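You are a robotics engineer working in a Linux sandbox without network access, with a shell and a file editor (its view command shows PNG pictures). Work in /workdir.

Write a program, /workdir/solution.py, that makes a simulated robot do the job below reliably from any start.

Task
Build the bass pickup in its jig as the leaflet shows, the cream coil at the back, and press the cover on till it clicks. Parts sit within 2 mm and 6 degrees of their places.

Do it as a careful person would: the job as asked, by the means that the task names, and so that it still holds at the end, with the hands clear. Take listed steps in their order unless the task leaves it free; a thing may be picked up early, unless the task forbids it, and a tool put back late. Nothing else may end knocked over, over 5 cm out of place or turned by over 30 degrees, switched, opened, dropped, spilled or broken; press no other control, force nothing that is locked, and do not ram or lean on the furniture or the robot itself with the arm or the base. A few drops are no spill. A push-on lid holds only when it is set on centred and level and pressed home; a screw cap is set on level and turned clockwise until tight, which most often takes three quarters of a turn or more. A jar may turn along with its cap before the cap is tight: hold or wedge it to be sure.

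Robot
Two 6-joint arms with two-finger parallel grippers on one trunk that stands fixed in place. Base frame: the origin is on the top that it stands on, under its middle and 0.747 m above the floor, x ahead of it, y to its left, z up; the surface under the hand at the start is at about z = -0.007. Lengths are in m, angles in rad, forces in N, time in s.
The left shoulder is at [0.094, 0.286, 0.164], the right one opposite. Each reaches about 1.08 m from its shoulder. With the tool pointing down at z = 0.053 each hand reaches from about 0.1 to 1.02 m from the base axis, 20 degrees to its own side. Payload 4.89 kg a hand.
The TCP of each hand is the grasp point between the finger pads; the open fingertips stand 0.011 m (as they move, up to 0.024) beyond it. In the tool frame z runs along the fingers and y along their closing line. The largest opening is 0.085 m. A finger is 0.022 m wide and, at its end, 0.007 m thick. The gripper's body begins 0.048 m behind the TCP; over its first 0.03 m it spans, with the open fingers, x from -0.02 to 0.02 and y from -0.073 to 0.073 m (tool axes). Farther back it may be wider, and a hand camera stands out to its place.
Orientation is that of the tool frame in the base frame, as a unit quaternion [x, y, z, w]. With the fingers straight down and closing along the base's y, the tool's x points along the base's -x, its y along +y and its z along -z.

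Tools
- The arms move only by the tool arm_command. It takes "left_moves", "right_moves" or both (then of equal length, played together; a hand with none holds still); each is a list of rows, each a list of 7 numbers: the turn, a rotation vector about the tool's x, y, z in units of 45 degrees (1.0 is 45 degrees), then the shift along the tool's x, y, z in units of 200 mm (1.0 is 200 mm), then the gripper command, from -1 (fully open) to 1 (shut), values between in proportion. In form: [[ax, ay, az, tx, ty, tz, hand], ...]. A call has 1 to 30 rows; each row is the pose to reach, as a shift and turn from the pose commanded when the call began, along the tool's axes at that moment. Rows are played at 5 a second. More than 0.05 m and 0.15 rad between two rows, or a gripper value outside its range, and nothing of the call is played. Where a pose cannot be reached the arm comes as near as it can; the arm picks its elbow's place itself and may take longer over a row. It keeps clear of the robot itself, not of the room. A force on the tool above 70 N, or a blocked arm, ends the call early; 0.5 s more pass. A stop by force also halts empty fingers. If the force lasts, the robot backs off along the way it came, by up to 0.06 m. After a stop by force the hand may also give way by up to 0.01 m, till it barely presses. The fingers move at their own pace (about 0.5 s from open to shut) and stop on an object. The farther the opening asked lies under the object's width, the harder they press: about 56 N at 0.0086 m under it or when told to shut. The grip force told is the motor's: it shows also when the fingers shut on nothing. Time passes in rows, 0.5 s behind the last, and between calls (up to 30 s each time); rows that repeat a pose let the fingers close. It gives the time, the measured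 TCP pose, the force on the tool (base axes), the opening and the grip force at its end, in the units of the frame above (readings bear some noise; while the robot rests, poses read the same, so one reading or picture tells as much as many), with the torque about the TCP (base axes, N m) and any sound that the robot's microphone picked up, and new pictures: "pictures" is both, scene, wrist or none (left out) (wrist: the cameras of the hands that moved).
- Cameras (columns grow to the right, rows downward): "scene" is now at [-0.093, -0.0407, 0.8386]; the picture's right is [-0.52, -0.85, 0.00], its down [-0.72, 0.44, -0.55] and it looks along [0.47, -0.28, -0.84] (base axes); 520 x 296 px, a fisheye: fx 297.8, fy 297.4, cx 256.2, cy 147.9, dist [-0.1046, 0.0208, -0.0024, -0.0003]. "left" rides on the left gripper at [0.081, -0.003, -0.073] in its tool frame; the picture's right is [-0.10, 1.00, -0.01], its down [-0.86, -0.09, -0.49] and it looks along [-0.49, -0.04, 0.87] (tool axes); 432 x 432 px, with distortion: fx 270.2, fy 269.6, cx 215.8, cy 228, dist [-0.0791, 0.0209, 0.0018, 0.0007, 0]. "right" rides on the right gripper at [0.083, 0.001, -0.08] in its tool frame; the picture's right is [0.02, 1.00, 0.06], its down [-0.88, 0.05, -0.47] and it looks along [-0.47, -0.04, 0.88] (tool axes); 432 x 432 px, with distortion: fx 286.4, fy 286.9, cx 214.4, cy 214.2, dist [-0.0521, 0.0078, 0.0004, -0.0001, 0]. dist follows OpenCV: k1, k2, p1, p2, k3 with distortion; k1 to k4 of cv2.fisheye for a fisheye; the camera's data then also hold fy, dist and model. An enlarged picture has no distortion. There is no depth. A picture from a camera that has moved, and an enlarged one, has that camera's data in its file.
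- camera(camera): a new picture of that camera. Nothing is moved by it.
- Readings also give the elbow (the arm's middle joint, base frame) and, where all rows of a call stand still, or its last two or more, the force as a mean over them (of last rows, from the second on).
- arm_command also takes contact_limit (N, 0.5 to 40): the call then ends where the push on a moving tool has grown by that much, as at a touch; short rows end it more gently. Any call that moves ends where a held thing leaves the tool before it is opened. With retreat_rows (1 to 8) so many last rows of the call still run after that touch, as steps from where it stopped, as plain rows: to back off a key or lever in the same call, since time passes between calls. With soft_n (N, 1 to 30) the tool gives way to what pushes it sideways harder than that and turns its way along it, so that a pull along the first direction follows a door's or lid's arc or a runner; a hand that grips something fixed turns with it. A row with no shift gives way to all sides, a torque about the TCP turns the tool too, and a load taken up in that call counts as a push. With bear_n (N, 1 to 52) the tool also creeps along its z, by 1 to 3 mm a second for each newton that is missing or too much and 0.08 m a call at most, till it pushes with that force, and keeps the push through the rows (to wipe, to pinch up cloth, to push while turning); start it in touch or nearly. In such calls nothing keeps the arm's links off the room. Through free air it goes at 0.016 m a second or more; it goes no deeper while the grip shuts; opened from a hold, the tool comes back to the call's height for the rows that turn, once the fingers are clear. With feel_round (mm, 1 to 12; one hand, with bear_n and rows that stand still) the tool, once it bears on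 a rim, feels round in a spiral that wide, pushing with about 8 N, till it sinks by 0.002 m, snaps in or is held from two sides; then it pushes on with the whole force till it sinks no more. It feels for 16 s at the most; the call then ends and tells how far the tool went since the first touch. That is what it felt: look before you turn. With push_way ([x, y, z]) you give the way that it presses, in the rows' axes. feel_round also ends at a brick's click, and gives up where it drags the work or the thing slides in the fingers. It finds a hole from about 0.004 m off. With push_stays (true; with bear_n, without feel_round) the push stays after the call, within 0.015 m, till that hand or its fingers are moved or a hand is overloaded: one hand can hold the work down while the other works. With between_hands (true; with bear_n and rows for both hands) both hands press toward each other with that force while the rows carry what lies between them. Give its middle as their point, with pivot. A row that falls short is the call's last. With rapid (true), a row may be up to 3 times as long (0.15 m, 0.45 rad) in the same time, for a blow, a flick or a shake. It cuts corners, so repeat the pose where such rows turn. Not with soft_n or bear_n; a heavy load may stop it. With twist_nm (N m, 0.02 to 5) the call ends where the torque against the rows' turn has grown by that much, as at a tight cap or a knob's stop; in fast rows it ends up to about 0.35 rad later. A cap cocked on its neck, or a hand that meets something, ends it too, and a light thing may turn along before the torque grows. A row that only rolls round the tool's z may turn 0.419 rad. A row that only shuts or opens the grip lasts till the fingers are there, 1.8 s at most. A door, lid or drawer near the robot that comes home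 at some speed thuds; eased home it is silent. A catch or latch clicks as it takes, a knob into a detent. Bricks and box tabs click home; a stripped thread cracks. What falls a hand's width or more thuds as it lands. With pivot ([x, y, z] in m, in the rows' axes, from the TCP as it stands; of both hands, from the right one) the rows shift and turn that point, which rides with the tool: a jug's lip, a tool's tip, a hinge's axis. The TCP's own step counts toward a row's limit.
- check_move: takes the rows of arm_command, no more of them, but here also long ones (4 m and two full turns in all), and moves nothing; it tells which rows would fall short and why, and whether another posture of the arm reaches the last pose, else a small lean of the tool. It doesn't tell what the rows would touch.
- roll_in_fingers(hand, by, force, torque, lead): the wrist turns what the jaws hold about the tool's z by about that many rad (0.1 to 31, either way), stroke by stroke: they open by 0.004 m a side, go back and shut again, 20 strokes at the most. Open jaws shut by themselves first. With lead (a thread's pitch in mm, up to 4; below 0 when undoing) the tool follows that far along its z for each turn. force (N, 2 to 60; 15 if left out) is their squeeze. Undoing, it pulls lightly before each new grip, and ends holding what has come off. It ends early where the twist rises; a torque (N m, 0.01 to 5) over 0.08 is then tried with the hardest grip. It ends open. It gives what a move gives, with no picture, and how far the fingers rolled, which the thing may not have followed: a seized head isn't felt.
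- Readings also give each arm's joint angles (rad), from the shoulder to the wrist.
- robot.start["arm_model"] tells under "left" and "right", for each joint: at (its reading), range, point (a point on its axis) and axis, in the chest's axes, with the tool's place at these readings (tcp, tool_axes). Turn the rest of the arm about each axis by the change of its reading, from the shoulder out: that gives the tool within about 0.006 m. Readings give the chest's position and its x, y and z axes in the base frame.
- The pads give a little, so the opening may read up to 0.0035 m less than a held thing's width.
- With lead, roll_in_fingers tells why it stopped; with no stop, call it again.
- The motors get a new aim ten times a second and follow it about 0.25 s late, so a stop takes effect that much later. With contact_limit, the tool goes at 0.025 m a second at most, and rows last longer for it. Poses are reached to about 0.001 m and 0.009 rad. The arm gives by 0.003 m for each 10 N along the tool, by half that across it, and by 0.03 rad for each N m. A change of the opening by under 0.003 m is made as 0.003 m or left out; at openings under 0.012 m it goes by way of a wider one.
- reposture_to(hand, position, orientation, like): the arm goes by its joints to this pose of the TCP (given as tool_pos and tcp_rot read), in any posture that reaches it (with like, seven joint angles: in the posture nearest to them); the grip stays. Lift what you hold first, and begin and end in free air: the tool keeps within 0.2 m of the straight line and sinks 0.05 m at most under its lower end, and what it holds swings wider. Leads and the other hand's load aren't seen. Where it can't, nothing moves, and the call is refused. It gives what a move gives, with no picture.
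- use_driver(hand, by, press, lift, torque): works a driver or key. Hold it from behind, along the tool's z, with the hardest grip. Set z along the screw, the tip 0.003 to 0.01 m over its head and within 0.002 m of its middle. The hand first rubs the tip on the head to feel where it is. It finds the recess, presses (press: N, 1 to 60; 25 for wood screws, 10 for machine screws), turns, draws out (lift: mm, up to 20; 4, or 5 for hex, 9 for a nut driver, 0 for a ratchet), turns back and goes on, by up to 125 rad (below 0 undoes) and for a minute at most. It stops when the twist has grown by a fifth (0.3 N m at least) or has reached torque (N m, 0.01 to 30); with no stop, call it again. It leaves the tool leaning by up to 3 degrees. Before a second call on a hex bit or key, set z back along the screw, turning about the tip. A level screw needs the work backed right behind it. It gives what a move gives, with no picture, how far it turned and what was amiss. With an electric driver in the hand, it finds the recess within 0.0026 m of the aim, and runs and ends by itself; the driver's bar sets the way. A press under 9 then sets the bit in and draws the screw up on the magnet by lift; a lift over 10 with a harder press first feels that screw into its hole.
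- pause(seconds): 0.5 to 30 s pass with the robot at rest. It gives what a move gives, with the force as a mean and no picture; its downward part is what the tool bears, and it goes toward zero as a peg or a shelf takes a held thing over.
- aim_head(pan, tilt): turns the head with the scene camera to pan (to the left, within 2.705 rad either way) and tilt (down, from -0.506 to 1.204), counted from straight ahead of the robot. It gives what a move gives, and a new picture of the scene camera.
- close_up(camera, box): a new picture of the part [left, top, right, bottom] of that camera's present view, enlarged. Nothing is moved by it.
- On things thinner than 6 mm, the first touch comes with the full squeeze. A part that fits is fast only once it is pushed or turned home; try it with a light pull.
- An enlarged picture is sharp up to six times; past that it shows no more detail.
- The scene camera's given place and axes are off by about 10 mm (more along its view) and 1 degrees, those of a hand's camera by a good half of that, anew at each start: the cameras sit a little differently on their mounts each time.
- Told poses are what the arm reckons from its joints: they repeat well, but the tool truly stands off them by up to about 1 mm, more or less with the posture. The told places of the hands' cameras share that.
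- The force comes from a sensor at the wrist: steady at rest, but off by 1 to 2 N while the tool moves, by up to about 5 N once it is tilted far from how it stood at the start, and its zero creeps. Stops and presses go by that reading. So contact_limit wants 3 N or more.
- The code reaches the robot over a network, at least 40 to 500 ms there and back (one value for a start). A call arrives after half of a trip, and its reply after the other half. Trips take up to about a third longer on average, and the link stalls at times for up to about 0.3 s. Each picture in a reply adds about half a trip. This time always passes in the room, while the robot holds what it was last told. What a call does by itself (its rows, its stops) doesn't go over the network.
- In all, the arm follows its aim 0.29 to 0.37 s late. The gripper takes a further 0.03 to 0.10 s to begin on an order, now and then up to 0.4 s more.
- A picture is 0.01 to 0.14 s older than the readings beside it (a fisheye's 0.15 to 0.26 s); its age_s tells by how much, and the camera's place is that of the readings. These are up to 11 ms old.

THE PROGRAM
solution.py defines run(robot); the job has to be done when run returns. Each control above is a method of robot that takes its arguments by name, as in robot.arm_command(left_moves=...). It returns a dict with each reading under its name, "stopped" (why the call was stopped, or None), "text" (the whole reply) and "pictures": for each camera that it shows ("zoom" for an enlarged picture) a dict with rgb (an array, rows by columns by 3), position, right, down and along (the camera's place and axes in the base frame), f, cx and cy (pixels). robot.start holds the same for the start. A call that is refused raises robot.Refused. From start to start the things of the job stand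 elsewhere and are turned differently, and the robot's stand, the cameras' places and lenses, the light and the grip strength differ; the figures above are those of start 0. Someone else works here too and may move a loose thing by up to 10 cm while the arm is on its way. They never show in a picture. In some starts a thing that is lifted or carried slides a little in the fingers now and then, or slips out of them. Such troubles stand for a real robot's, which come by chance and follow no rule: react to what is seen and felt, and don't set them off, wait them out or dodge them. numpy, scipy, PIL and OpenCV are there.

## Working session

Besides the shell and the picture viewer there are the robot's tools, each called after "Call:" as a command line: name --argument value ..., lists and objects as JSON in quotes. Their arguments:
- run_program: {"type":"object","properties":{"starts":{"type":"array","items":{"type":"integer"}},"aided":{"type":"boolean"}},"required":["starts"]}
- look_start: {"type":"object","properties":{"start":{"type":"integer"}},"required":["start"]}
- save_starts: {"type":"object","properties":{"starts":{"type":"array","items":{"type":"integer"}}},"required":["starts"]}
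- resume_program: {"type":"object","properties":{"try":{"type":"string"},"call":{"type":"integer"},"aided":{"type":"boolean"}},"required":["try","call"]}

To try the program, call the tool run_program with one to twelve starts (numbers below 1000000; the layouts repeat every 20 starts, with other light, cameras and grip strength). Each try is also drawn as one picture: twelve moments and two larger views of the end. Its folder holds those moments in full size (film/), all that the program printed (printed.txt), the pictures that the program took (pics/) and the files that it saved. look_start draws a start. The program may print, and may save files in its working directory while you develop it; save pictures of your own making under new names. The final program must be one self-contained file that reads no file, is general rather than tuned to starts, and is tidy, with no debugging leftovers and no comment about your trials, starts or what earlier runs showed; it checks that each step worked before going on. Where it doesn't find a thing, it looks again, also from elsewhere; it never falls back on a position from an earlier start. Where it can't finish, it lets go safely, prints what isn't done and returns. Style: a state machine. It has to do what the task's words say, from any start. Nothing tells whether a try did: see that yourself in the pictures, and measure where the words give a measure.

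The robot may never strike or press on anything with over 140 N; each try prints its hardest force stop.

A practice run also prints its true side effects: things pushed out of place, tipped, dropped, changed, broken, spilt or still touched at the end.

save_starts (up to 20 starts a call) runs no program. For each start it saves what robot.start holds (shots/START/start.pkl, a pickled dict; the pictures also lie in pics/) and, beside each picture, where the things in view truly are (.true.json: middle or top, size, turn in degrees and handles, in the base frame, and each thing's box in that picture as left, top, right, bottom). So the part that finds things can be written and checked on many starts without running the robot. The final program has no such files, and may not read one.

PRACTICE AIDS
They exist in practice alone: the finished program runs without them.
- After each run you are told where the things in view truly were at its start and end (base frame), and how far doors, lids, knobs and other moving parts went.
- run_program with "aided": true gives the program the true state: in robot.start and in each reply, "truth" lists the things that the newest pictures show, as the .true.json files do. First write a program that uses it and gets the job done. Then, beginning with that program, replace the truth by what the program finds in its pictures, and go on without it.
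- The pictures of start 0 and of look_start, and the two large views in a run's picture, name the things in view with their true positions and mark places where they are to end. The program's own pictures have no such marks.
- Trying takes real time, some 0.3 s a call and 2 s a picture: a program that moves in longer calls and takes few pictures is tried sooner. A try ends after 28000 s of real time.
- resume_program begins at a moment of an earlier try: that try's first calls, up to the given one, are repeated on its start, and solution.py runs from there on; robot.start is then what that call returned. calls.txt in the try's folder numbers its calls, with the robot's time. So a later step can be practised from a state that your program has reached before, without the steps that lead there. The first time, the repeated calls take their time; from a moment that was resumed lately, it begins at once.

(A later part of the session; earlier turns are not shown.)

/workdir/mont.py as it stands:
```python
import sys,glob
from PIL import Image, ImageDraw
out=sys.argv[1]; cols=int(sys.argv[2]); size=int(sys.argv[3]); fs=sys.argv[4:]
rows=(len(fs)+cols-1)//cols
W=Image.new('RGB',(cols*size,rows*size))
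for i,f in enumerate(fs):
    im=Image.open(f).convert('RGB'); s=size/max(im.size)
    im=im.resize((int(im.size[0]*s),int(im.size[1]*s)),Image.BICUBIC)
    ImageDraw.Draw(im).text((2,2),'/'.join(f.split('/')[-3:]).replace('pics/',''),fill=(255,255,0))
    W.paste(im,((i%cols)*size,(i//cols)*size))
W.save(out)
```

```bash
cd /workdir; grep -v '^zoom' runs/004_start0/printed.txt | sed 's/ M \[[^]]*\]//; s/go right//' | cut -c1-230; grep '^zoom' runs/004_start0/printed.txt | head -3;  python3 mont.py pics/m.png 4 400 $(ls runs/004_start0/pics/*zoom*.png | head -16)
```

```text
 [ 0.554  -0.0892  0.3303] err mm [-0.1  0.   0.6] mrad [ 2. -2.  0.] F [-0.2, -0.8, 0.1] open 0.0851 0.2 t 1.1 None [0.363, 0.204, 0.0, 1.386, 1.593, 1.569, 0.361]
 [0.3  0.   0.33] err mm [-0.9 -0.1  0. ] mrad [ 2. -4.  0.] F [0.1, -0.6, 0.3] open 0.0851 0.1 t 3.2 None [0.773, -0.066, 0.0, 1.679, 1.616, 1.573, 0.773]
 [0.272 0.047 0.143] err mm [-0.5 -0.3 -0.6] mrad [0. 0. 0.] F [-0.1, -0.7, 0.8] open 0.0851 0.0 t 4.9 None [0.881, 0.136, 0.0, 1.972, 2.108, 1.571, 0.88]
dict_keys(['stopped', 'text', 'taken', 'truth', 'pictures']) taken
 [0.2722 0.0472 0.143 ] err mm [-0.3 -0.5 -0.2] mrad [ 2. -2.  0.] F [0.3, -0.5, 0.7] open 0.0851 0.1 t 5.9 None [0.88, 0.134, 0.0, 1.972, 2.11, 1.571, 0.88]
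 [0.2724 0.0474 0.143 ] err mm [-0.5 -0.7 -0.3] mrad [ 2. -2.  0.] F [-0.1, -0.3, 0.5] open 0.0851 0.1 t 6.8 None [0.88, 0.134, 0.0, 1.972, 2.11, 1.571, 0.88]
 [0.2729 0.0479 0.143 ] err mm [-0.7 -0.4 -0.3] mrad [ 2. -2.  0.] F [0.2, -0.1, 0.5] open 0.0851 0.1 t 7.7 None [0.88, 0.138, 0.0, 1.97, 2.11, 1.571, 0.88]
 [0.2724 0.0474 0.143 ] err mm [-0.1  0.1 -0.3] mrad [ 2. -2.  0.] F [0.1, -0.1, 0.4] open 0.0851 0.1 t 8.6 None [0.88, 0.138, 0.0, 1.97, 2.11, 1.571, 0.88]
 [0.2734 0.0484 0.143 ] err mm [-0.7 -0.2 -0.4] mrad [ 2. -2.  0.] F [0.1, -0.2, 0.4] open 0.0851 0.0 t 9.5 None [0.881, 0.14, 0.0, 1.967, 2.11, 1.571, 0.88]
 [0.2714 0.0464 0.143 ] err mm [ 0.1  0.1 -0.7] mrad [ 4. -2.  0.] F [0.1, -0.4, 0.4] open 0.0851 0.1 t 10.4 None [0.88, 0.134, 0.0, 1.974, 2.112, 1.571, 0.88]
 [0.2714 0.0464 0.143 ] err mm [ 0.1  0.  -0.7] mrad [ 2. -2.  0.] F [-0.2, -0.4, 0.6] open 0.0851 0.0 t 11.3 None [0.88, 0.134, 0.0, 1.974, 2.112, 1.571, 0.88]
 [0.2714 0.0464 0.143 ] err mm [ 0.1  0.  -0.6] mrad [ 2. -2.  0.] F [-0.2, -0.2, 0.1] open 0.0851 0.1 t 12.2 None [0.88, 0.134, 0.0, 1.974, 2.112, 1.571, 0.88]
 [0.2714 0.0464 0.143 ] err mm [ 0.2 -0.1  0.7] mrad [ 2. -2.  0.] F [0.5, -0.2, 0.2] open 0.0643 0.1 t 13.3 None [0.88, 0.133, 0.0, 1.972, 2.108, 1.571, 0.88]
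 [0.2714 0.0464 0.143 ] err mm [ 0.2 -0.1  0.7] mrad [ 2. -2.  0.] F [0.3, -0.3, 0.2] open 0.0422 0.1 t 14.5 None [0.88, 0.133, 0.0, 1.972, 2.108, 1.571, 0.88]
 [0.2714 0.0464 0.143 ] err mm [ 0.2 -0.1  0.7] mrad [ 2. -2.  0.] F [0.6, -0.3, 0.3] open 0.0211 0.1 t 15.6 None [0.88, 0.133, 0.0, 1.974, 2.108, 1.571, 0.88]
 [0.2714 0.0464 0.143 ] err mm [ 0.2 -0.1  0.6] mrad [2. 0. 0.] F [0.2, -0.4, 0.6] open 0.0125 0.0 t 16.9 None [0.88, 0.133, 0.0, 1.974, 2.108, 1.571, 0.88]
 [0.2714 0.0464 0.143 ] err mm [ 0.2 -0.1  0.6] mrad [2. 0. 0.] F [-0.1, -0.3, 0.0] open 0.009 0.1 t 18.4 None [0.88, 0.133, 0.0, 1.974, 2.108, 1.569, 0.88]
 [0.2714 0.0464 0.143 ] err mm [ 0.2 -0.1  0.6] mrad [2. 0. 0.] F [0.1, 0.0, 0.1] open 0.0 44.7 t 19.5 None [0.88, 0.133, 0.0, 1.974, 2.108, 1.569, 0.88]
 [0.2714 0.0464 0.143 ] err mm [ 0.2 -0.1  0.5] mrad [2. 0. 0.] F [0.0, -0.2, 0.2] open 0.0166 0.0 t 20.6 None [0.88, 0.133, 0.0, 1.974, 2.108, 1.569, 0.88]
 [0.2714 0.0464 0.143 ] err mm [ 0.1 -0.1  0.5] mrad [2. 0. 0.] F [0.0, -0.5, 0.3] open 0.0848 0.0 t 21.9 None [0.88, 0.133, 0.0, 1.974, 2.108, 1.569, 0.88]
 [0.297 0.047 0.083] err mm [-0.2 -0.4 -0.1] mrad [2. 0. 0.] F [-0.4, -0.2, 0.5] open 0.0848 0.2 t 23.2 None [0.841, 0.248, 0.0, 2.018, 2.269, 1.569, 0.841]
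 [0.232 0.047 0.063] err mm [-0.3 -0.4  0. ] mrad [ 4. -2.  0.] F [0.2, 0.0, 0.1] open 0.0848 0.1 t 24.8 None [0.944, 0.23, 0.0, 2.112, 2.344, 1.571, 0.944]
 [0.2803 0.0865 0.083 ] err mm [-0.82 -0.05 -0.3 ] mrad [-3.4  2.9 -0.7] F [-0.3, -0.6, 0.4] open 0.0848 0.1 t 27.0 None [0.916, 0.309, 0.0, 1.934, 2.239, 1.571, 0.115]
 [0.235  0.0398 0.063 ] err mm [-0.03 -0.03 -0.3 ] mrad [-0.8  1.8 -3.3] F [0.3, -0.3, 0.1] open 0.0848 0.1 t 28.6 None [0.932, 0.22, 0.0, 2.124, 2.342, 1.571, 0.133]
 [0.242 0.102 0.083] err mm [-0.34 -0.4  -0.4 ] mrad [-4.2  1.4 -2. ] F [0.1, -0.7, 0.2] open 0.0848 0.1 t 30.9 None [0.991, 0.311, 0.0, 1.93, 2.238, 1.571, -0.578]
 [0.242 0.037 0.063] err mm [-0.49 -0.3   0.  ] mrad [-1.4  1.4 -4.9] F [0.3, 0.1, 0.4] open 0.0848 0.0 t 32.4 None [0.916, 0.22, 0.0, 2.124, 2.34, 1.571, -0.651]
 [0.2803 0.0075 0.083 ] err mm [0.28 0.05 0.4 ] mrad [1.6 3.7 0.7] F [0.0, -0.6, 0.0] open 0.0848 0.1 t 36.9 None [0.812, 0.159, 0.0, 2.131, 2.29, 1.567, 1.609]
 [0.235  0.0542 0.063 ] err mm [-0.43 -0.67 -0.3 ] mrad [-1.1  2.6  3.3] F [0.8, -0.4, 0.3] open 0.0848 0.0 t 38.5 None [0.948, 0.246, 0.0, 2.089, 2.335, 1.567, 1.745]
 [ 0.242 -0.008  0.083] err mm [-0.84  0.1   0.4 ] mrad [5.7 0.  2. ] F [0.4, -0.1, -0.2] open 0.0848 0.1 t 40.8 None [0.852, 0.087, 0.0, 2.217, 2.307, 1.567, 2.421]
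 [0.242 0.057 0.063] err mm [-0.59  0.   -0.2 ] mrad [-1.4  1.4  2. ] F [0.3, -0.9, -0.1] open 0.0848 0.2 t 42.4 None [0.942, 0.258, 0.0, 2.072, 2.328, 1.571, 2.51]
 [0.3008 0.047  0.085 ] err mm [ 0.11 -0.1  -0.3 ] mrad [-4.3 -1.3 -1.2] F [0.0, -1.2, -0.6] open 0.0848 0.0 t 45.8 None [0.714, 0.344, 0.0, 1.841, 1.876, 1.318, 0.675]
 [0.2385 0.047  0.1084] err mm [-0.58 -0.1   0.33] mrad [ 0.8 -0.7 -3.9] F [0.7, 0.2, 0.4] open 0.0848 0.1 t 48.1 None [1.108, 0.171, 0.0, 2.157, 2.515, 1.929, 1.077]
 [0.272  0.0782 0.0967] err mm [ 0.   -0.35 -0.08] mrad [-0.7 -5.9  1.2] F [0.2, 0.0, -0.3] open 0.0848 0.1 t 50.1 None [1.014, 0.436, 0.0, 1.656, 1.752, 1.782, 1.051]
 [0.272  0.0158 0.0967] err mm [-0.5  -0.25  0.22] mrad [0.7 1.6 2.4] F [0.3, -0.3, 0.0] open 0.0848 0.1 t 52.4 None [0.674, 0.054, 0.0, 2.365, 2.676, 1.258, 0.712]
 [0.242 0.047 0.123] err mm [-0.5 -0.8  0. ] mrad [ 0. -2.  0.] F [0.3, -0.2, 0.0] open 0.0848 0.1 t 53.8 None [0.929, 0.136, 0.0, 2.032, 2.169, 1.573, 0.929]
 [ 0.3978 -0.0062  0.086 ] err mm [-0.49  0.11 -0.3 ] mrad [-2.  -0.1 -1.2] F [-0.4, -0.1, 0.2] open 0.0848 0.0 t 55.7 None [0.634, 0.267, 0.0, 1.983, 2.25, 1.573, 0.546]
 [ 0.333  -0.0119  0.066 ] err mm [-0.24 -0.13 -0.1 ] mrad [-1.9 -2.1 -1.2] F [0.3, -0.7, 0.4] open 0.0848 0.0 t 57.2 None [0.707, 0.213, 0.0, 2.124, 2.337, 1.573, 0.62]
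 [0.3383 0.0438 0.086 ] err mm [-0.45  0.41  0.4 ] mrad [-4.2 -1.6 -0.2] F [0.6, -0.8, -0.1] open 0.0848 0.0 t 60.6 None [0.784, 0.281, 0.0, 1.962, 2.239, 1.574, -0.874]
 [ 0.3439 -0.021   0.066 ] err mm [-0.26 -0.34 -0.1 ] mrad [ 0.   0.  -0.2] F [0.4, -0.1, 0.3] open 0.0848 0.0 t 62.0 None [0.675, 0.208, 0.0, 2.128, 2.337, 1.571, -0.981]
 [0.3516 0.1379 0.081 ] err mm [-0.14  0.35 -0.4 ] mrad [-1.9  0.6 -0.8] F [0.2, -0.9, 0.3] open 0.0848 0.0 t 66.3 None [0.876, 0.468, 0.0, 1.7, 2.166, 1.571, 1.435]
 [0.2965 0.1723 0.061 ] err mm [-0.52 -0.3   0.2 ] mrad [-1.9  0.6  1.6] F [0.1, -0.7, 0.5] open 0.0848 0.1 t 67.7 None [0.979, 0.51, 0.0, 1.693, 2.201, 1.571, 1.538]
 [0.3342 0.2136 0.081 ] err mm [-0.88 -0.12 -0.2 ] mrad [-3.5 -1.9 -1. ] F [-0.2, -0.7, -0.4] open 0.0848 0.0 t 71.2 None [0.969, 0.592, 0.0, 1.497, 2.086, 1.574, -0.042]
 [0.2997 0.1585 0.061 ] err mm [-0.39  0.08 -0.3 ] mrad [-2.5 -3.7 -2.7] F [0.6, -0.8, 0.1] open 0.0848 0.0 t 72.6 None [0.963, 0.489, 0.0, 1.73, 2.218, 1.574, -0.045]
 [0.2261 0.2769 0.081 ] err mm [ 16.58 -28.42  -5.1 ] mrad [ 1.000e-01 -2.800e+00 -1.471e+02] F [0.0, -0.6, 0.0] open 0.0848 0.0 t 74.3 None [1.11, 0.602, 0.0, 1.494, 2.096, 1.573, -0.367]
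 [0.2295 0.212  0.061 ] err mm [  7.78 -28.31  -4.7 ] mrad [   1.5   -1.4 -148.6] F [0.1, -0.1, -0.1] open 0.0848 0.1 t 75.7 None [1.07, 0.499, 0.0, 1.728, 2.229, 1.571, -0.405]
 [0.2839 0.2249 0.081 ] err mm [  9.08 -36.72  -4.9 ] mrad [ 2.000e+00  1.000e-01 -1.452e+02] F [0.3, -0.3, -0.2] open 0.0848 0.1 t 79.2 None [0.997, 0.515, 0.0, 1.637, 2.155, 1.569, 1.091]
 [0.219  0.2215 0.061 ] err mm [ 10.49 -27.07  -4.5 ] mrad [ 2.000e+00  1.000e-01 -1.452e+02] F [0.4, -0.2, 0.0] open 0.0848 0.0 t 80.6 None [1.089, 0.515, 0.0, 1.702, 2.218, 1.571, 1.182]
 [0.1973 0.2661 0.085 ] err mm [ 23.67 -43.44 -14.3 ] mrad [   0.     0.  -540.8] F [-0.4, -0.8, -0.4] open 0.0848 0.2 t 82.4 None [1.122, 0.546, 0.0, 1.602, 2.149, 1.571, 0.634]
 [0.1638 0.2104 0.065 ] err mm [57.15 12.17  5.7 ] mrad [   0.     0.  -543.2] F [-0.1, -1.2, -0.3] open 0.0848 0.2 t 83.5 None [1.122, 0.546, 0.0, 1.604, 2.15, 1.571, 0.634]
 [0.2162 0.1907 0.085 ] err mm [12.93 21.79 -9.6 ] mrad [ 2.000e+00 -5.000e-01  6.703e+02] F [-0.7, -0.2, -0.4] open 0.0848 0.1 t 85.1 None [1.103, 0.524, 0.0, 1.627, 2.15, 1.569, 0.974]
 [0.1604 0.2241 0.065 ] err mm [ 68.58 -11.64  10.3 ] mrad [ 2.000e+00 -5.000e-01  6.703e+02] F [-0.5, -0.1, -0.1] open 0.0848 0.1 t 86.1 None [1.103, 0.524, 0.0, 1.627, 2.15, 1.571, 0.972]
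zoom jig [92, 0, 365, 273] 1.52 times; it has an f, cx and cy of its own {'position': array([0.2136, 0.0469, 0.1625]), 'right': array([-0.0206,  0.9983, -0.055 ]), 'down': array([0.8822, 0.0441, 0.469 ]), 'along': array([ 0.4706, -0.0389, -0.8815]), 'f': 435.3, 'cx': 193.1, 'cy': 340.3, 'age_s': 0.016, 'rgb': (432, 432, 3)}
zoom jig [98, 140, 347, 389] 1.69 times; it has an f, cx and cy of its own {'position': array([0.1485, 0.0469, 0.1425]), 'right': array([-0.0205,  0.9983, -0.0547]), 'down': array([0.8819, 0.0439, 0.4694]), 'along': array([ 0.471 , -0.0387, -0.8813]), 'f': 483.1, 'cx': 201.5, 'cy': 127.8, 'age_s': 0.02, 'rgb': (432, 432, 3)}
zoom jig [91, 0, 363, 272] 1.53 times; it has an f, cx and cy of its own {'position': array([0.2213, 0.0273, 0.1628]), 'right': array([-0.7296,  0.6815, -0.057 ]), 'down': array([0.5842, 0.6645, 0.466 ]), 'along': array([ 0.3555,  0.3067, -0.8829]), 'f': 437.0, 'cx': 195.4, 'cy': 341.4, 'age_s': 0.034, 'rgb': (432, 432, 3)}
```

View /workdir/pics/m.png

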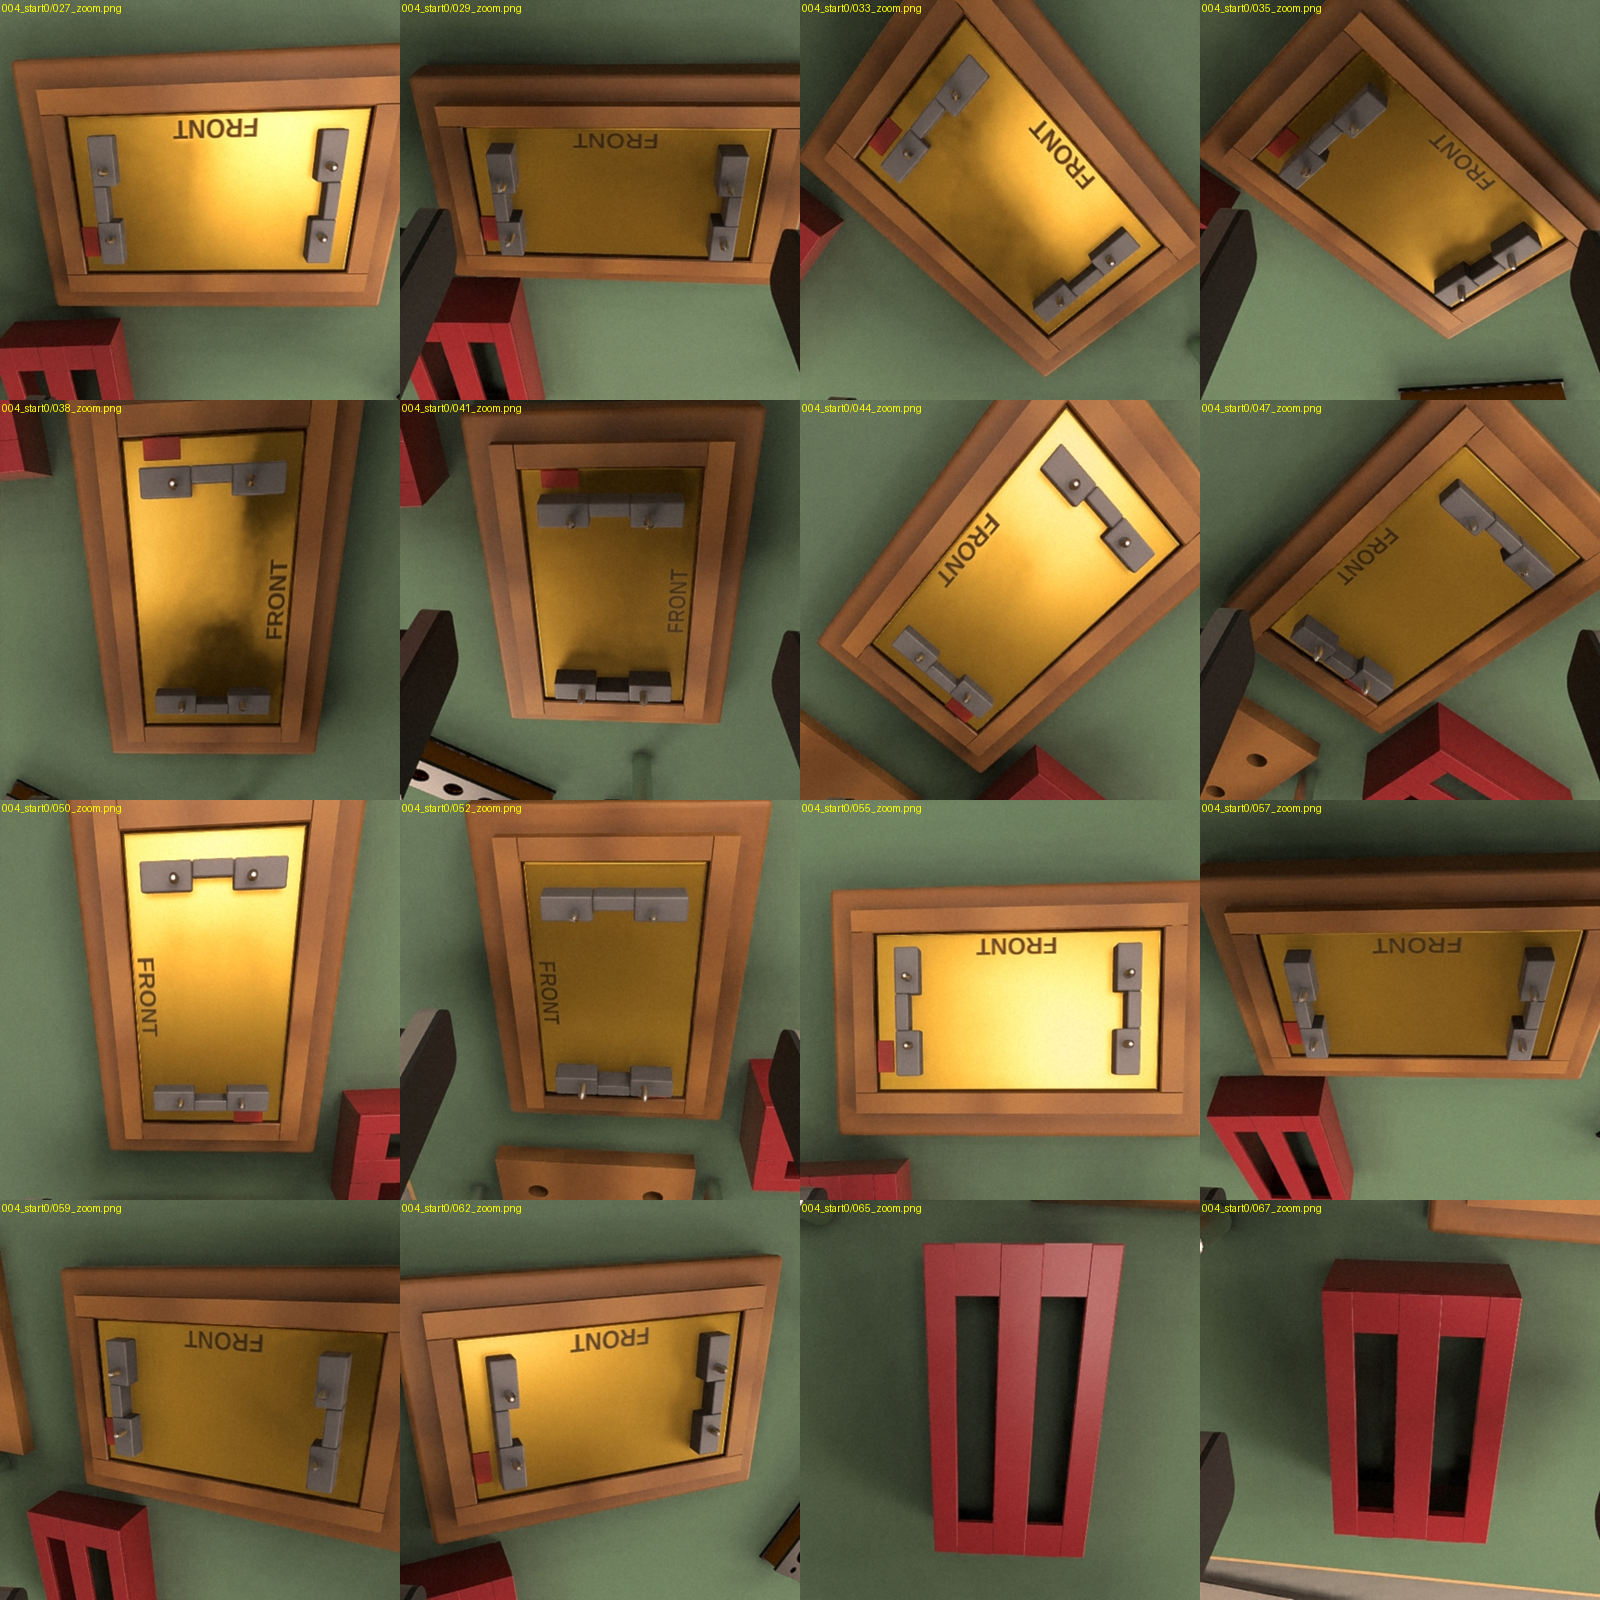

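View /workdir/runs/004_start0/film.png

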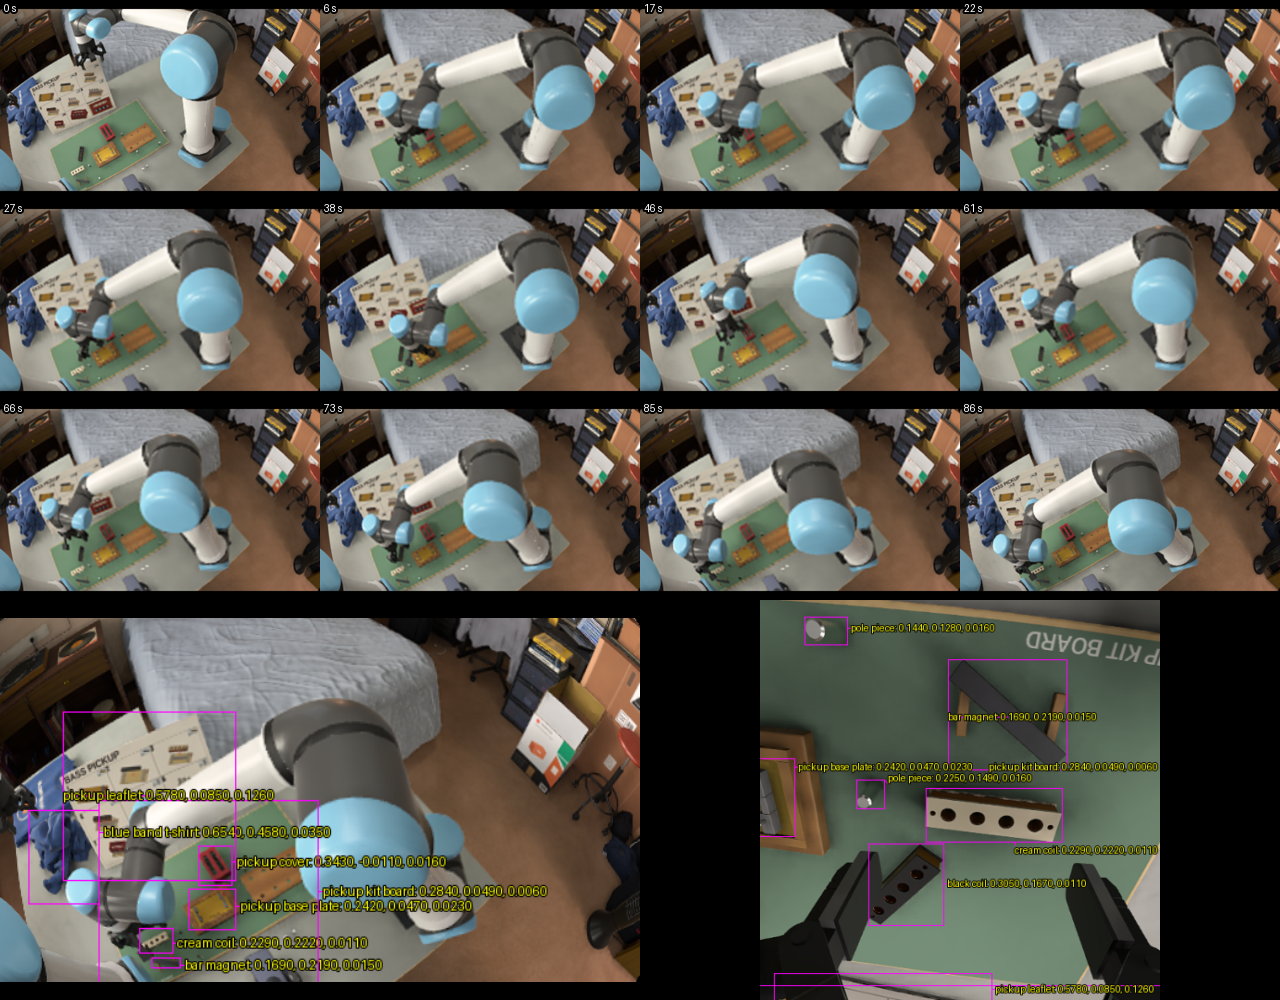

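```bash
cd /workdir; python3 mont.py pics/m.png 3 530 $(ls runs/004_start0/pics/*zoom*.png | sed -n '18,26p')
```

```text
(no output)
```

View /workdir/pics/m.png

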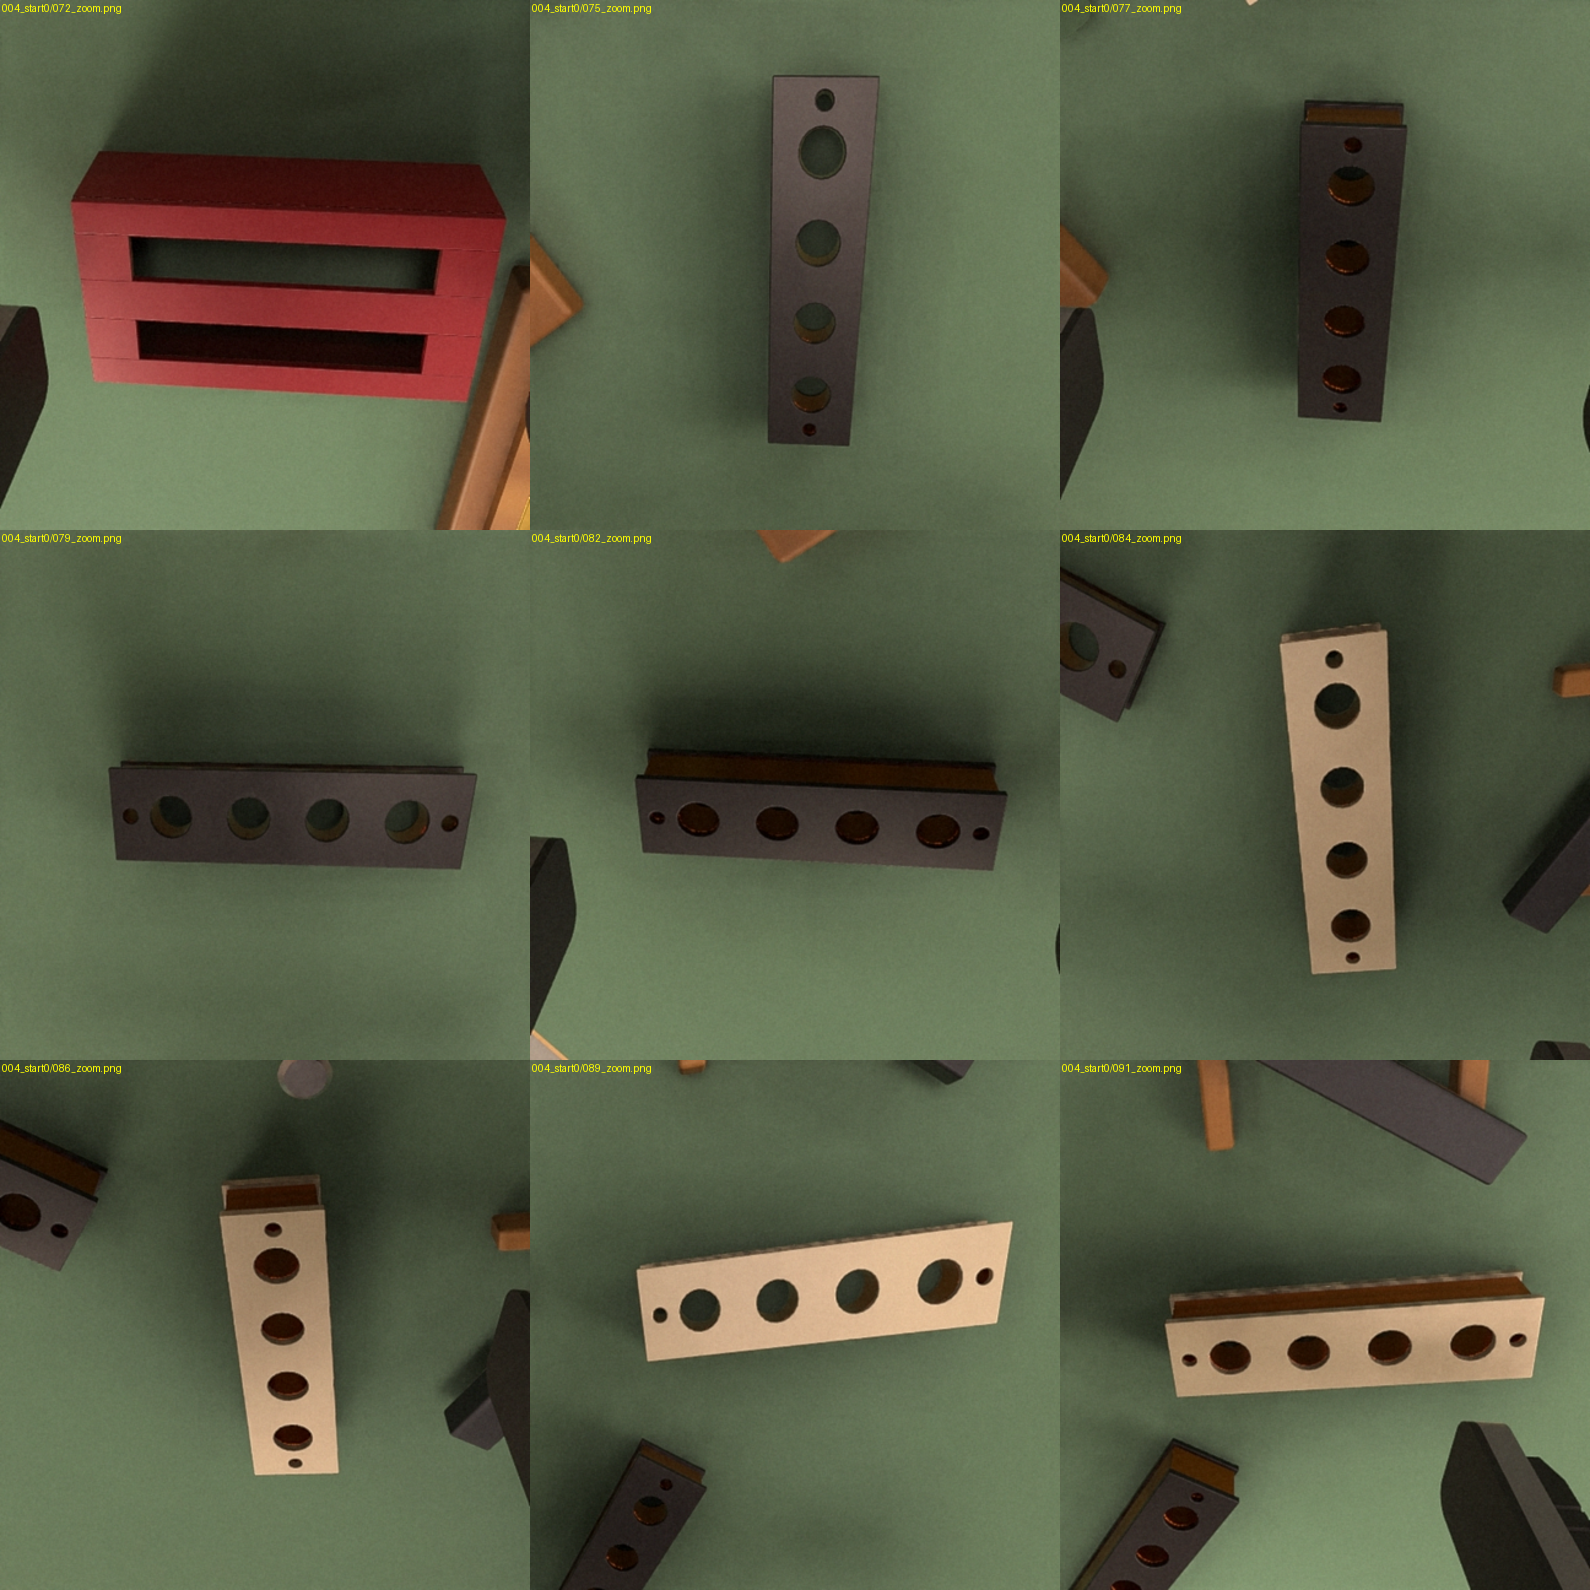

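```bash
cd /workdir; cat > dev/geo.py <<'E'
import numpy as np, pickle, cv2
from scipy.spatial.transform import Rotation as Rot
from scipy.optimize import least_squares
from scipy import ndimage as ndi
np.set_printoptions(precision=3,suppress=True,linewidth=170)
def rz(a): return Rot.from_rotvec([0,0,a]).as_matrix()
class V:
    def __init__(s,e):
        p=e['pic']; s.e=e; s.rgb=p['rgb']; s.f=p['f']; s.c=np.array([p['cx'],p['cy']]); s.t0=np.array(p['position'])*1e3
        s.R0=Rot.from_matrix(np.array([p['right'],p['down'],p['along']]).T).as_matrix()
        s.img=cv2.GaussianBlur(np.log(s.rgb.astype(np.float32)+25),(0,0),0.7)
        s.set(np.zeros(6))
    def set(s,d,ex=np.zeros(3)):
        s.t=s.t0+s.R0@d[:3]+ex; s.R=s.R0@Rot.from_rotvec(d[3:]*1e-3).as_matrix()
    def proj(s,P):
        q=(P-s.t)@s.R; return q[...,:2]/q[...,2:]*s.f+s.c
def line(a,b,n):
    a=np.array(a,float);b=np.array(b,float); t=(np.arange(n)+1)/(n+1)
    return np.hstack([a+t[:,None]*(b-a),np.tile((b-a)/np.linalg.norm(b-a),(n,1))])
def rect(u0,u1,v0,v1,z,nu,nv):
    return np.vstack([line([u0,v0,z],[u1,v0,z],nu),line([u0,v1,z],[u1,v1,z],nu),line([u0,v0,z],[u0,v1,z],nv),line([u1,v0,z],[u1,v1,z],nv)])
def posts(u0,u1,v0,v1,z0,z1,n):
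    return np.vstack([line([u,v,z0],[u,v,z1],n) for u in (u0,u1) for v in (v0,v1)])
def circ(u,v,z,r,n):
    a=np.arange(n)*2*np.pi/n
    return np.c_[u+r*np.cos(a),v+r*np.sin(a),z+0*a,-np.sin(a),np.cos(a),0*a]
def visible(P,c,boxes):
    ok=np.ones(len(P),bool); d=c-P; d[np.abs(d)<1e-9]=1e-9
    for b in boxes:
        b=np.sort(np.array(b,float).reshape(3,2),1); lo=b[:,0]+0.05; hi=b[:,1]-0.05
        t1=(lo-P)/d;t2=(hi-P)/d
        a=np.minimum(t1,t2).max(1); e=np.maximum(t1,t2).min(1)
        ok&=~((a<e)&(e>0))
    return ok
def search(v,P,T,rng,thr=0.03):
    p=v.proj(P); t=v.proj(P+T*0.1)-p; L=np.linalg.norm(t,axis=1,keepdims=True); t/=L; n=np.c_[-t[:,1],t[:,0]]
    o=np.arange(-rng-1,rng+1.01,0.5)
    prof=0
    for k in (-2,-1,0,1,2):
        q=(p[:,None]+o[None,:,None]*n[:,None]+k*t[:,None]).astype(np.float32)
        prof=prof+cv2.remap(v.img,q[...,0],q[...,1],cv2.INTER_LINEAR,borderMode=cv2.BORDER_REPLICATE)/5
    g=np.linalg.norm(prof[:,2:]-prof[:,:-2],axis=2); oo=o[1:-1]
    pk=(g[:,1:-1]>=g[:,2:])&(g[:,1:-1]>g[:,:-2])
    sc=np.where(pk,g[:,1:-1]*np.exp(-0.5*(oo[1:-1]/(rng*0.7))**2),0); i=sc.argmax(1)+1; r=np.arange(len(P))
    a,b,c=g[r,i-1],g[r,i],g[r,i+1]; off=oo[i]+0.25*(a-c)/np.minimum(a-2*b+c,-1e-9)
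    H,W=v.img.shape[:2]
    ok=(sc.max(1)>0)&(b>thr)&(p[:,0]>3)&(p[:,0]<W-4)&(p[:,1]>3)&(p[:,1]<H-4)
    return p+off[:,None]*n,n,ok
def fit(views,model,par,free,rngs,cal,calfree=False,per=False):
    names=list(free); ex=np.zeros((len(views),3))
    def world(q):
        E,B=model(q); R=rz(q['yaw']); t=np.array([q['x'],q['y'],q['z']])
        return E[:,:3]@R.T+t,E[:,3:]@R.T,E,B,R,t
    for rng in rngs:
        P,T,E,B,R,t=world(par); obs=[]
        for v,e in zip(views,ex):
            v.set(cal,e); m,n,ok=search(v,P,T,rng); ok&=visible(E[:,:3],R.T@(v.t-t),B); obs.append((m[ok],n[ok],ok)); v.obs=obs[-1]
        def un(x):
            q=dict(par); q.update(zip(names,x)); k=len(names); c=cal; e=ex
            if calfree: c=x[k:k+6]; k+=6
            if per: e=x[k:].reshape(-1,3)
            return q,c,e
        def res(x):
            q,c,e=un(x); P=world(q)[0]; out=[]
            for v,ee,(m,n,ok) in zip(views,e,obs):
                v.set(c,ee); out.append(((v.proj(P[ok])-m)*n).sum(1))
            out.append(np.repeat(e.ravel()*0.3,10))
            return np.concatenate(out)
        x0=np.r_[[par[k] for k in names],cal if calfree else [],ex.ravel() if per else []]
        s=least_squares(res,x0,loss='cauchy',f_scale=max(0.4,rng/5),x_scale='jac',max_nfev=15)
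        par,cal,ex=un(s.x); r=res(s.x)
    print('med res',np.median(np.abs(r)),len(r))
    P,T,E,B,R,t=world(par)
    for v in views: v.pts=v.proj(P[visible(E[:,:3],R.T@(v.t-t),B)])
    return par,cal,ex
def draw(views,fn,cols=3,k=1.2):
    ims=[]
    for v in views:
        im=cv2.resize(v.rgb,None,fx=k,fy=k,interpolation=cv2.INTER_CUBIC)
        for p in v.pts: cv2.circle(im,tuple(np.round(((p+0.5)*k-0.5)*8).astype(int)),7,(0,255,255),-1,cv2.LINE_AA,3)
        ims.append(im)
    while len(ims)%cols: ims.append(ims[0]*0)
    cv2.imwrite(fn,np.vstack([np.hstack(ims[i:i+cols]) for i in range(0,len(ims),cols)])[...,::-1])
def show(p): print({k:round(float(v),3) for k,v in p.items()})
def jig(q):
    E=[];B=[]
    for su in (-1,1):
        for sv in (-1,1):
            a=(su*q['u0'],su*q['u1'],sv*q['v0'],sv*q['v1'])
            E+=[rect(*a,q['h'],4,7),posts(a[0],a[1],a[3],a[3],0,q['h'],3)[::1],posts(a[0],a[1],a[2],a[2],q['hs'],q['h'],2),line([a[0],a[3],0],[a[1],a[3],0],4)]; B.append((*a,0,q['h']))
        for u in (q['u0'],q['u1']):
            for sv in(-1,1): E.append(line([su*u,sv*q['v0'],0],[su*u,sv*q['v1'],0],7))
        for u in (q['s0'],q['s1']):
            for z in (0,q['hs']): E.append(line([su*u,-q['v0'],z],[su*u,q['v0'],z],5))
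        B.append((su*q['s0'],su*q['s1'],-q['v0']-.2,q['v0']+.2,0,q['hs']))
    E+=[rect(-q['ru'],q['ru'],-q['rv'],q['rv'],q['rh'],20,12),rect(-q['iu'],q['iu'],-q['iv'],q['iv'],q['rh'],20,12),rect(-q['ru'],q['ru'],-q['rv'],q['rv'],q['bz'],20,12),rect(-q['bu'],q['bu'],-q['bv'],q['bv'],q['bz'],20,12),rect(-q['bu'],q['bu'],-q['bv'],q['bv'],q['fz'],20,12)]
    for s in (-1,1):
        B+=[(s*q['iu'],s*q['ru'],-q['rv'],q['rv'],q['bz']-1,q['rh']),(-q['ru'],q['ru'],s*q['iv'],s*q['rv'],q['bz']-1,q['rh'])]
    B.append((-q['bu'],q['bu'],-q['bv'],q['bv'],q['fz'],q['bz']))
    return np.vstack(E),B
E
cat > dev/g1.py <<'E'
from geo import *
L=pickle.load(open('../runs/004_start0/log.pkl','rb'))
vs=[V(e) for e in L if e['tag']=='jig']
par=dict(x=242,y=47,z=18,yaw=np.radians(-87),u0=31.3,u1=39.8,v0=6.1,v1=21,h=8,hs=2.5,s0=33.5,s1=39,ru=56.5,rv=35.3,rh=2,iu=48.5,iv=27.3,bu=64,bv=43,bz=-2,fz=-13)
cal=np.zeros(6)
par,cal,ex=fit(vs,jig,par,['x','y','z','yaw'],[24,18,12,8,5],cal,True); show(par); print(cal)
par,cal,ex=fit(vs,jig,par,list(par),[5,4,3,2],cal,True); show(par); print(cal)
draw(vs[:1]+vs[3:6]+vs[9:11],'../pics/m.png')
par2,cal2,ex=fit(vs,jig,par,list(par),[2,2],cal,True,True); show(par2); print(cal2); print(ex.T)
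pickle.dump((par,cal),open('g1.pkl','wb'))
E
cd dev; time python3 g1.py
```

```text
med res 0.9739195300910656 6009
{'x': 242.102, 'y': 47.799, 'z': 17.242, 'yaw': -1.522, 'u0': 31.3, 'u1': 39.8, 'v0': 6.1, 'v1': 21.0, 'h': 8.0, 'hs': 2.5, 's0': 33.5, 's1': 39.0, 'ru': 56.5, 'rv': 35.3, 'rh': 2.0, 'iu': 48.5, 'iv': 27.3, 'bu': 64.0, 'bv': 43.0, 'bz': -2.0, 'fz': -13.0}
[ -2.221  -1.713   1.618   2.685 -11.038  -2.644]
med res 0.3119308420185552 5947
{'x': 242.062, 'y': 47.806, 'z': 18.474, 'yaw': -1.521, 'u0': 32.181, 'u1': 40.049, 'v0': 6.239, 'v1': 21.15, 'h': 6.906, 'hs': 0.029, 's0': 35.665, 's1': 38.87, 'ru': 55.934, 'rv': 34.706, 'rh': 0.919, 'iu': 48.304, 'iv': 27.157, 'bu': 64.32, 'bv': 43.086, 'bz': -3.371, 'fz': -12.94}
[ -2.248  -1.8     1.415   2.581 -10.897  -3.11 ]
med res 0.23278146837386668 5991
{'x': 242.041, 'y': 47.748, 'z': 18.468, 'yaw': -1.52, 'u0': 32.183, 'u1': 40.086, 'v0': 6.267, 'v1': 21.132, 'h': 6.898, 'hs': 0.028, 's0': 35.68, 's1': 38.517, 'ru': 55.908, 'rv': 34.681, 'rh': 1.004, 'iu': 48.292, 'iv': 27.141, 'bu': 64.251, 'bv': 43.053, 'bz': -3.284, 'fz': -12.895}
[-2.587 -1.831  1.404  2.321 -8.86  -4.213]
[[-0.033 -0.047 -0.007  0.065 -0.141 -0.057  0.105  0.111  0.055 -0.14  -0.03   0.058 -0.024  0.084]
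 [ 0.055 -0.019 -0.232 -0.072 -0.085  0.12   0.029 -0.016 -0.112  0.147  0.133 -0.097  0.135  0.011]
 [ 0.09   0.086 -0.2   -0.115 -0.119 -0.241 -0.109  0.239  0.108  0.064  0.015  0.073  0.376 -0.253]]
real	0m7.849s
user	0m13.140s
sys	0m0.231s
```

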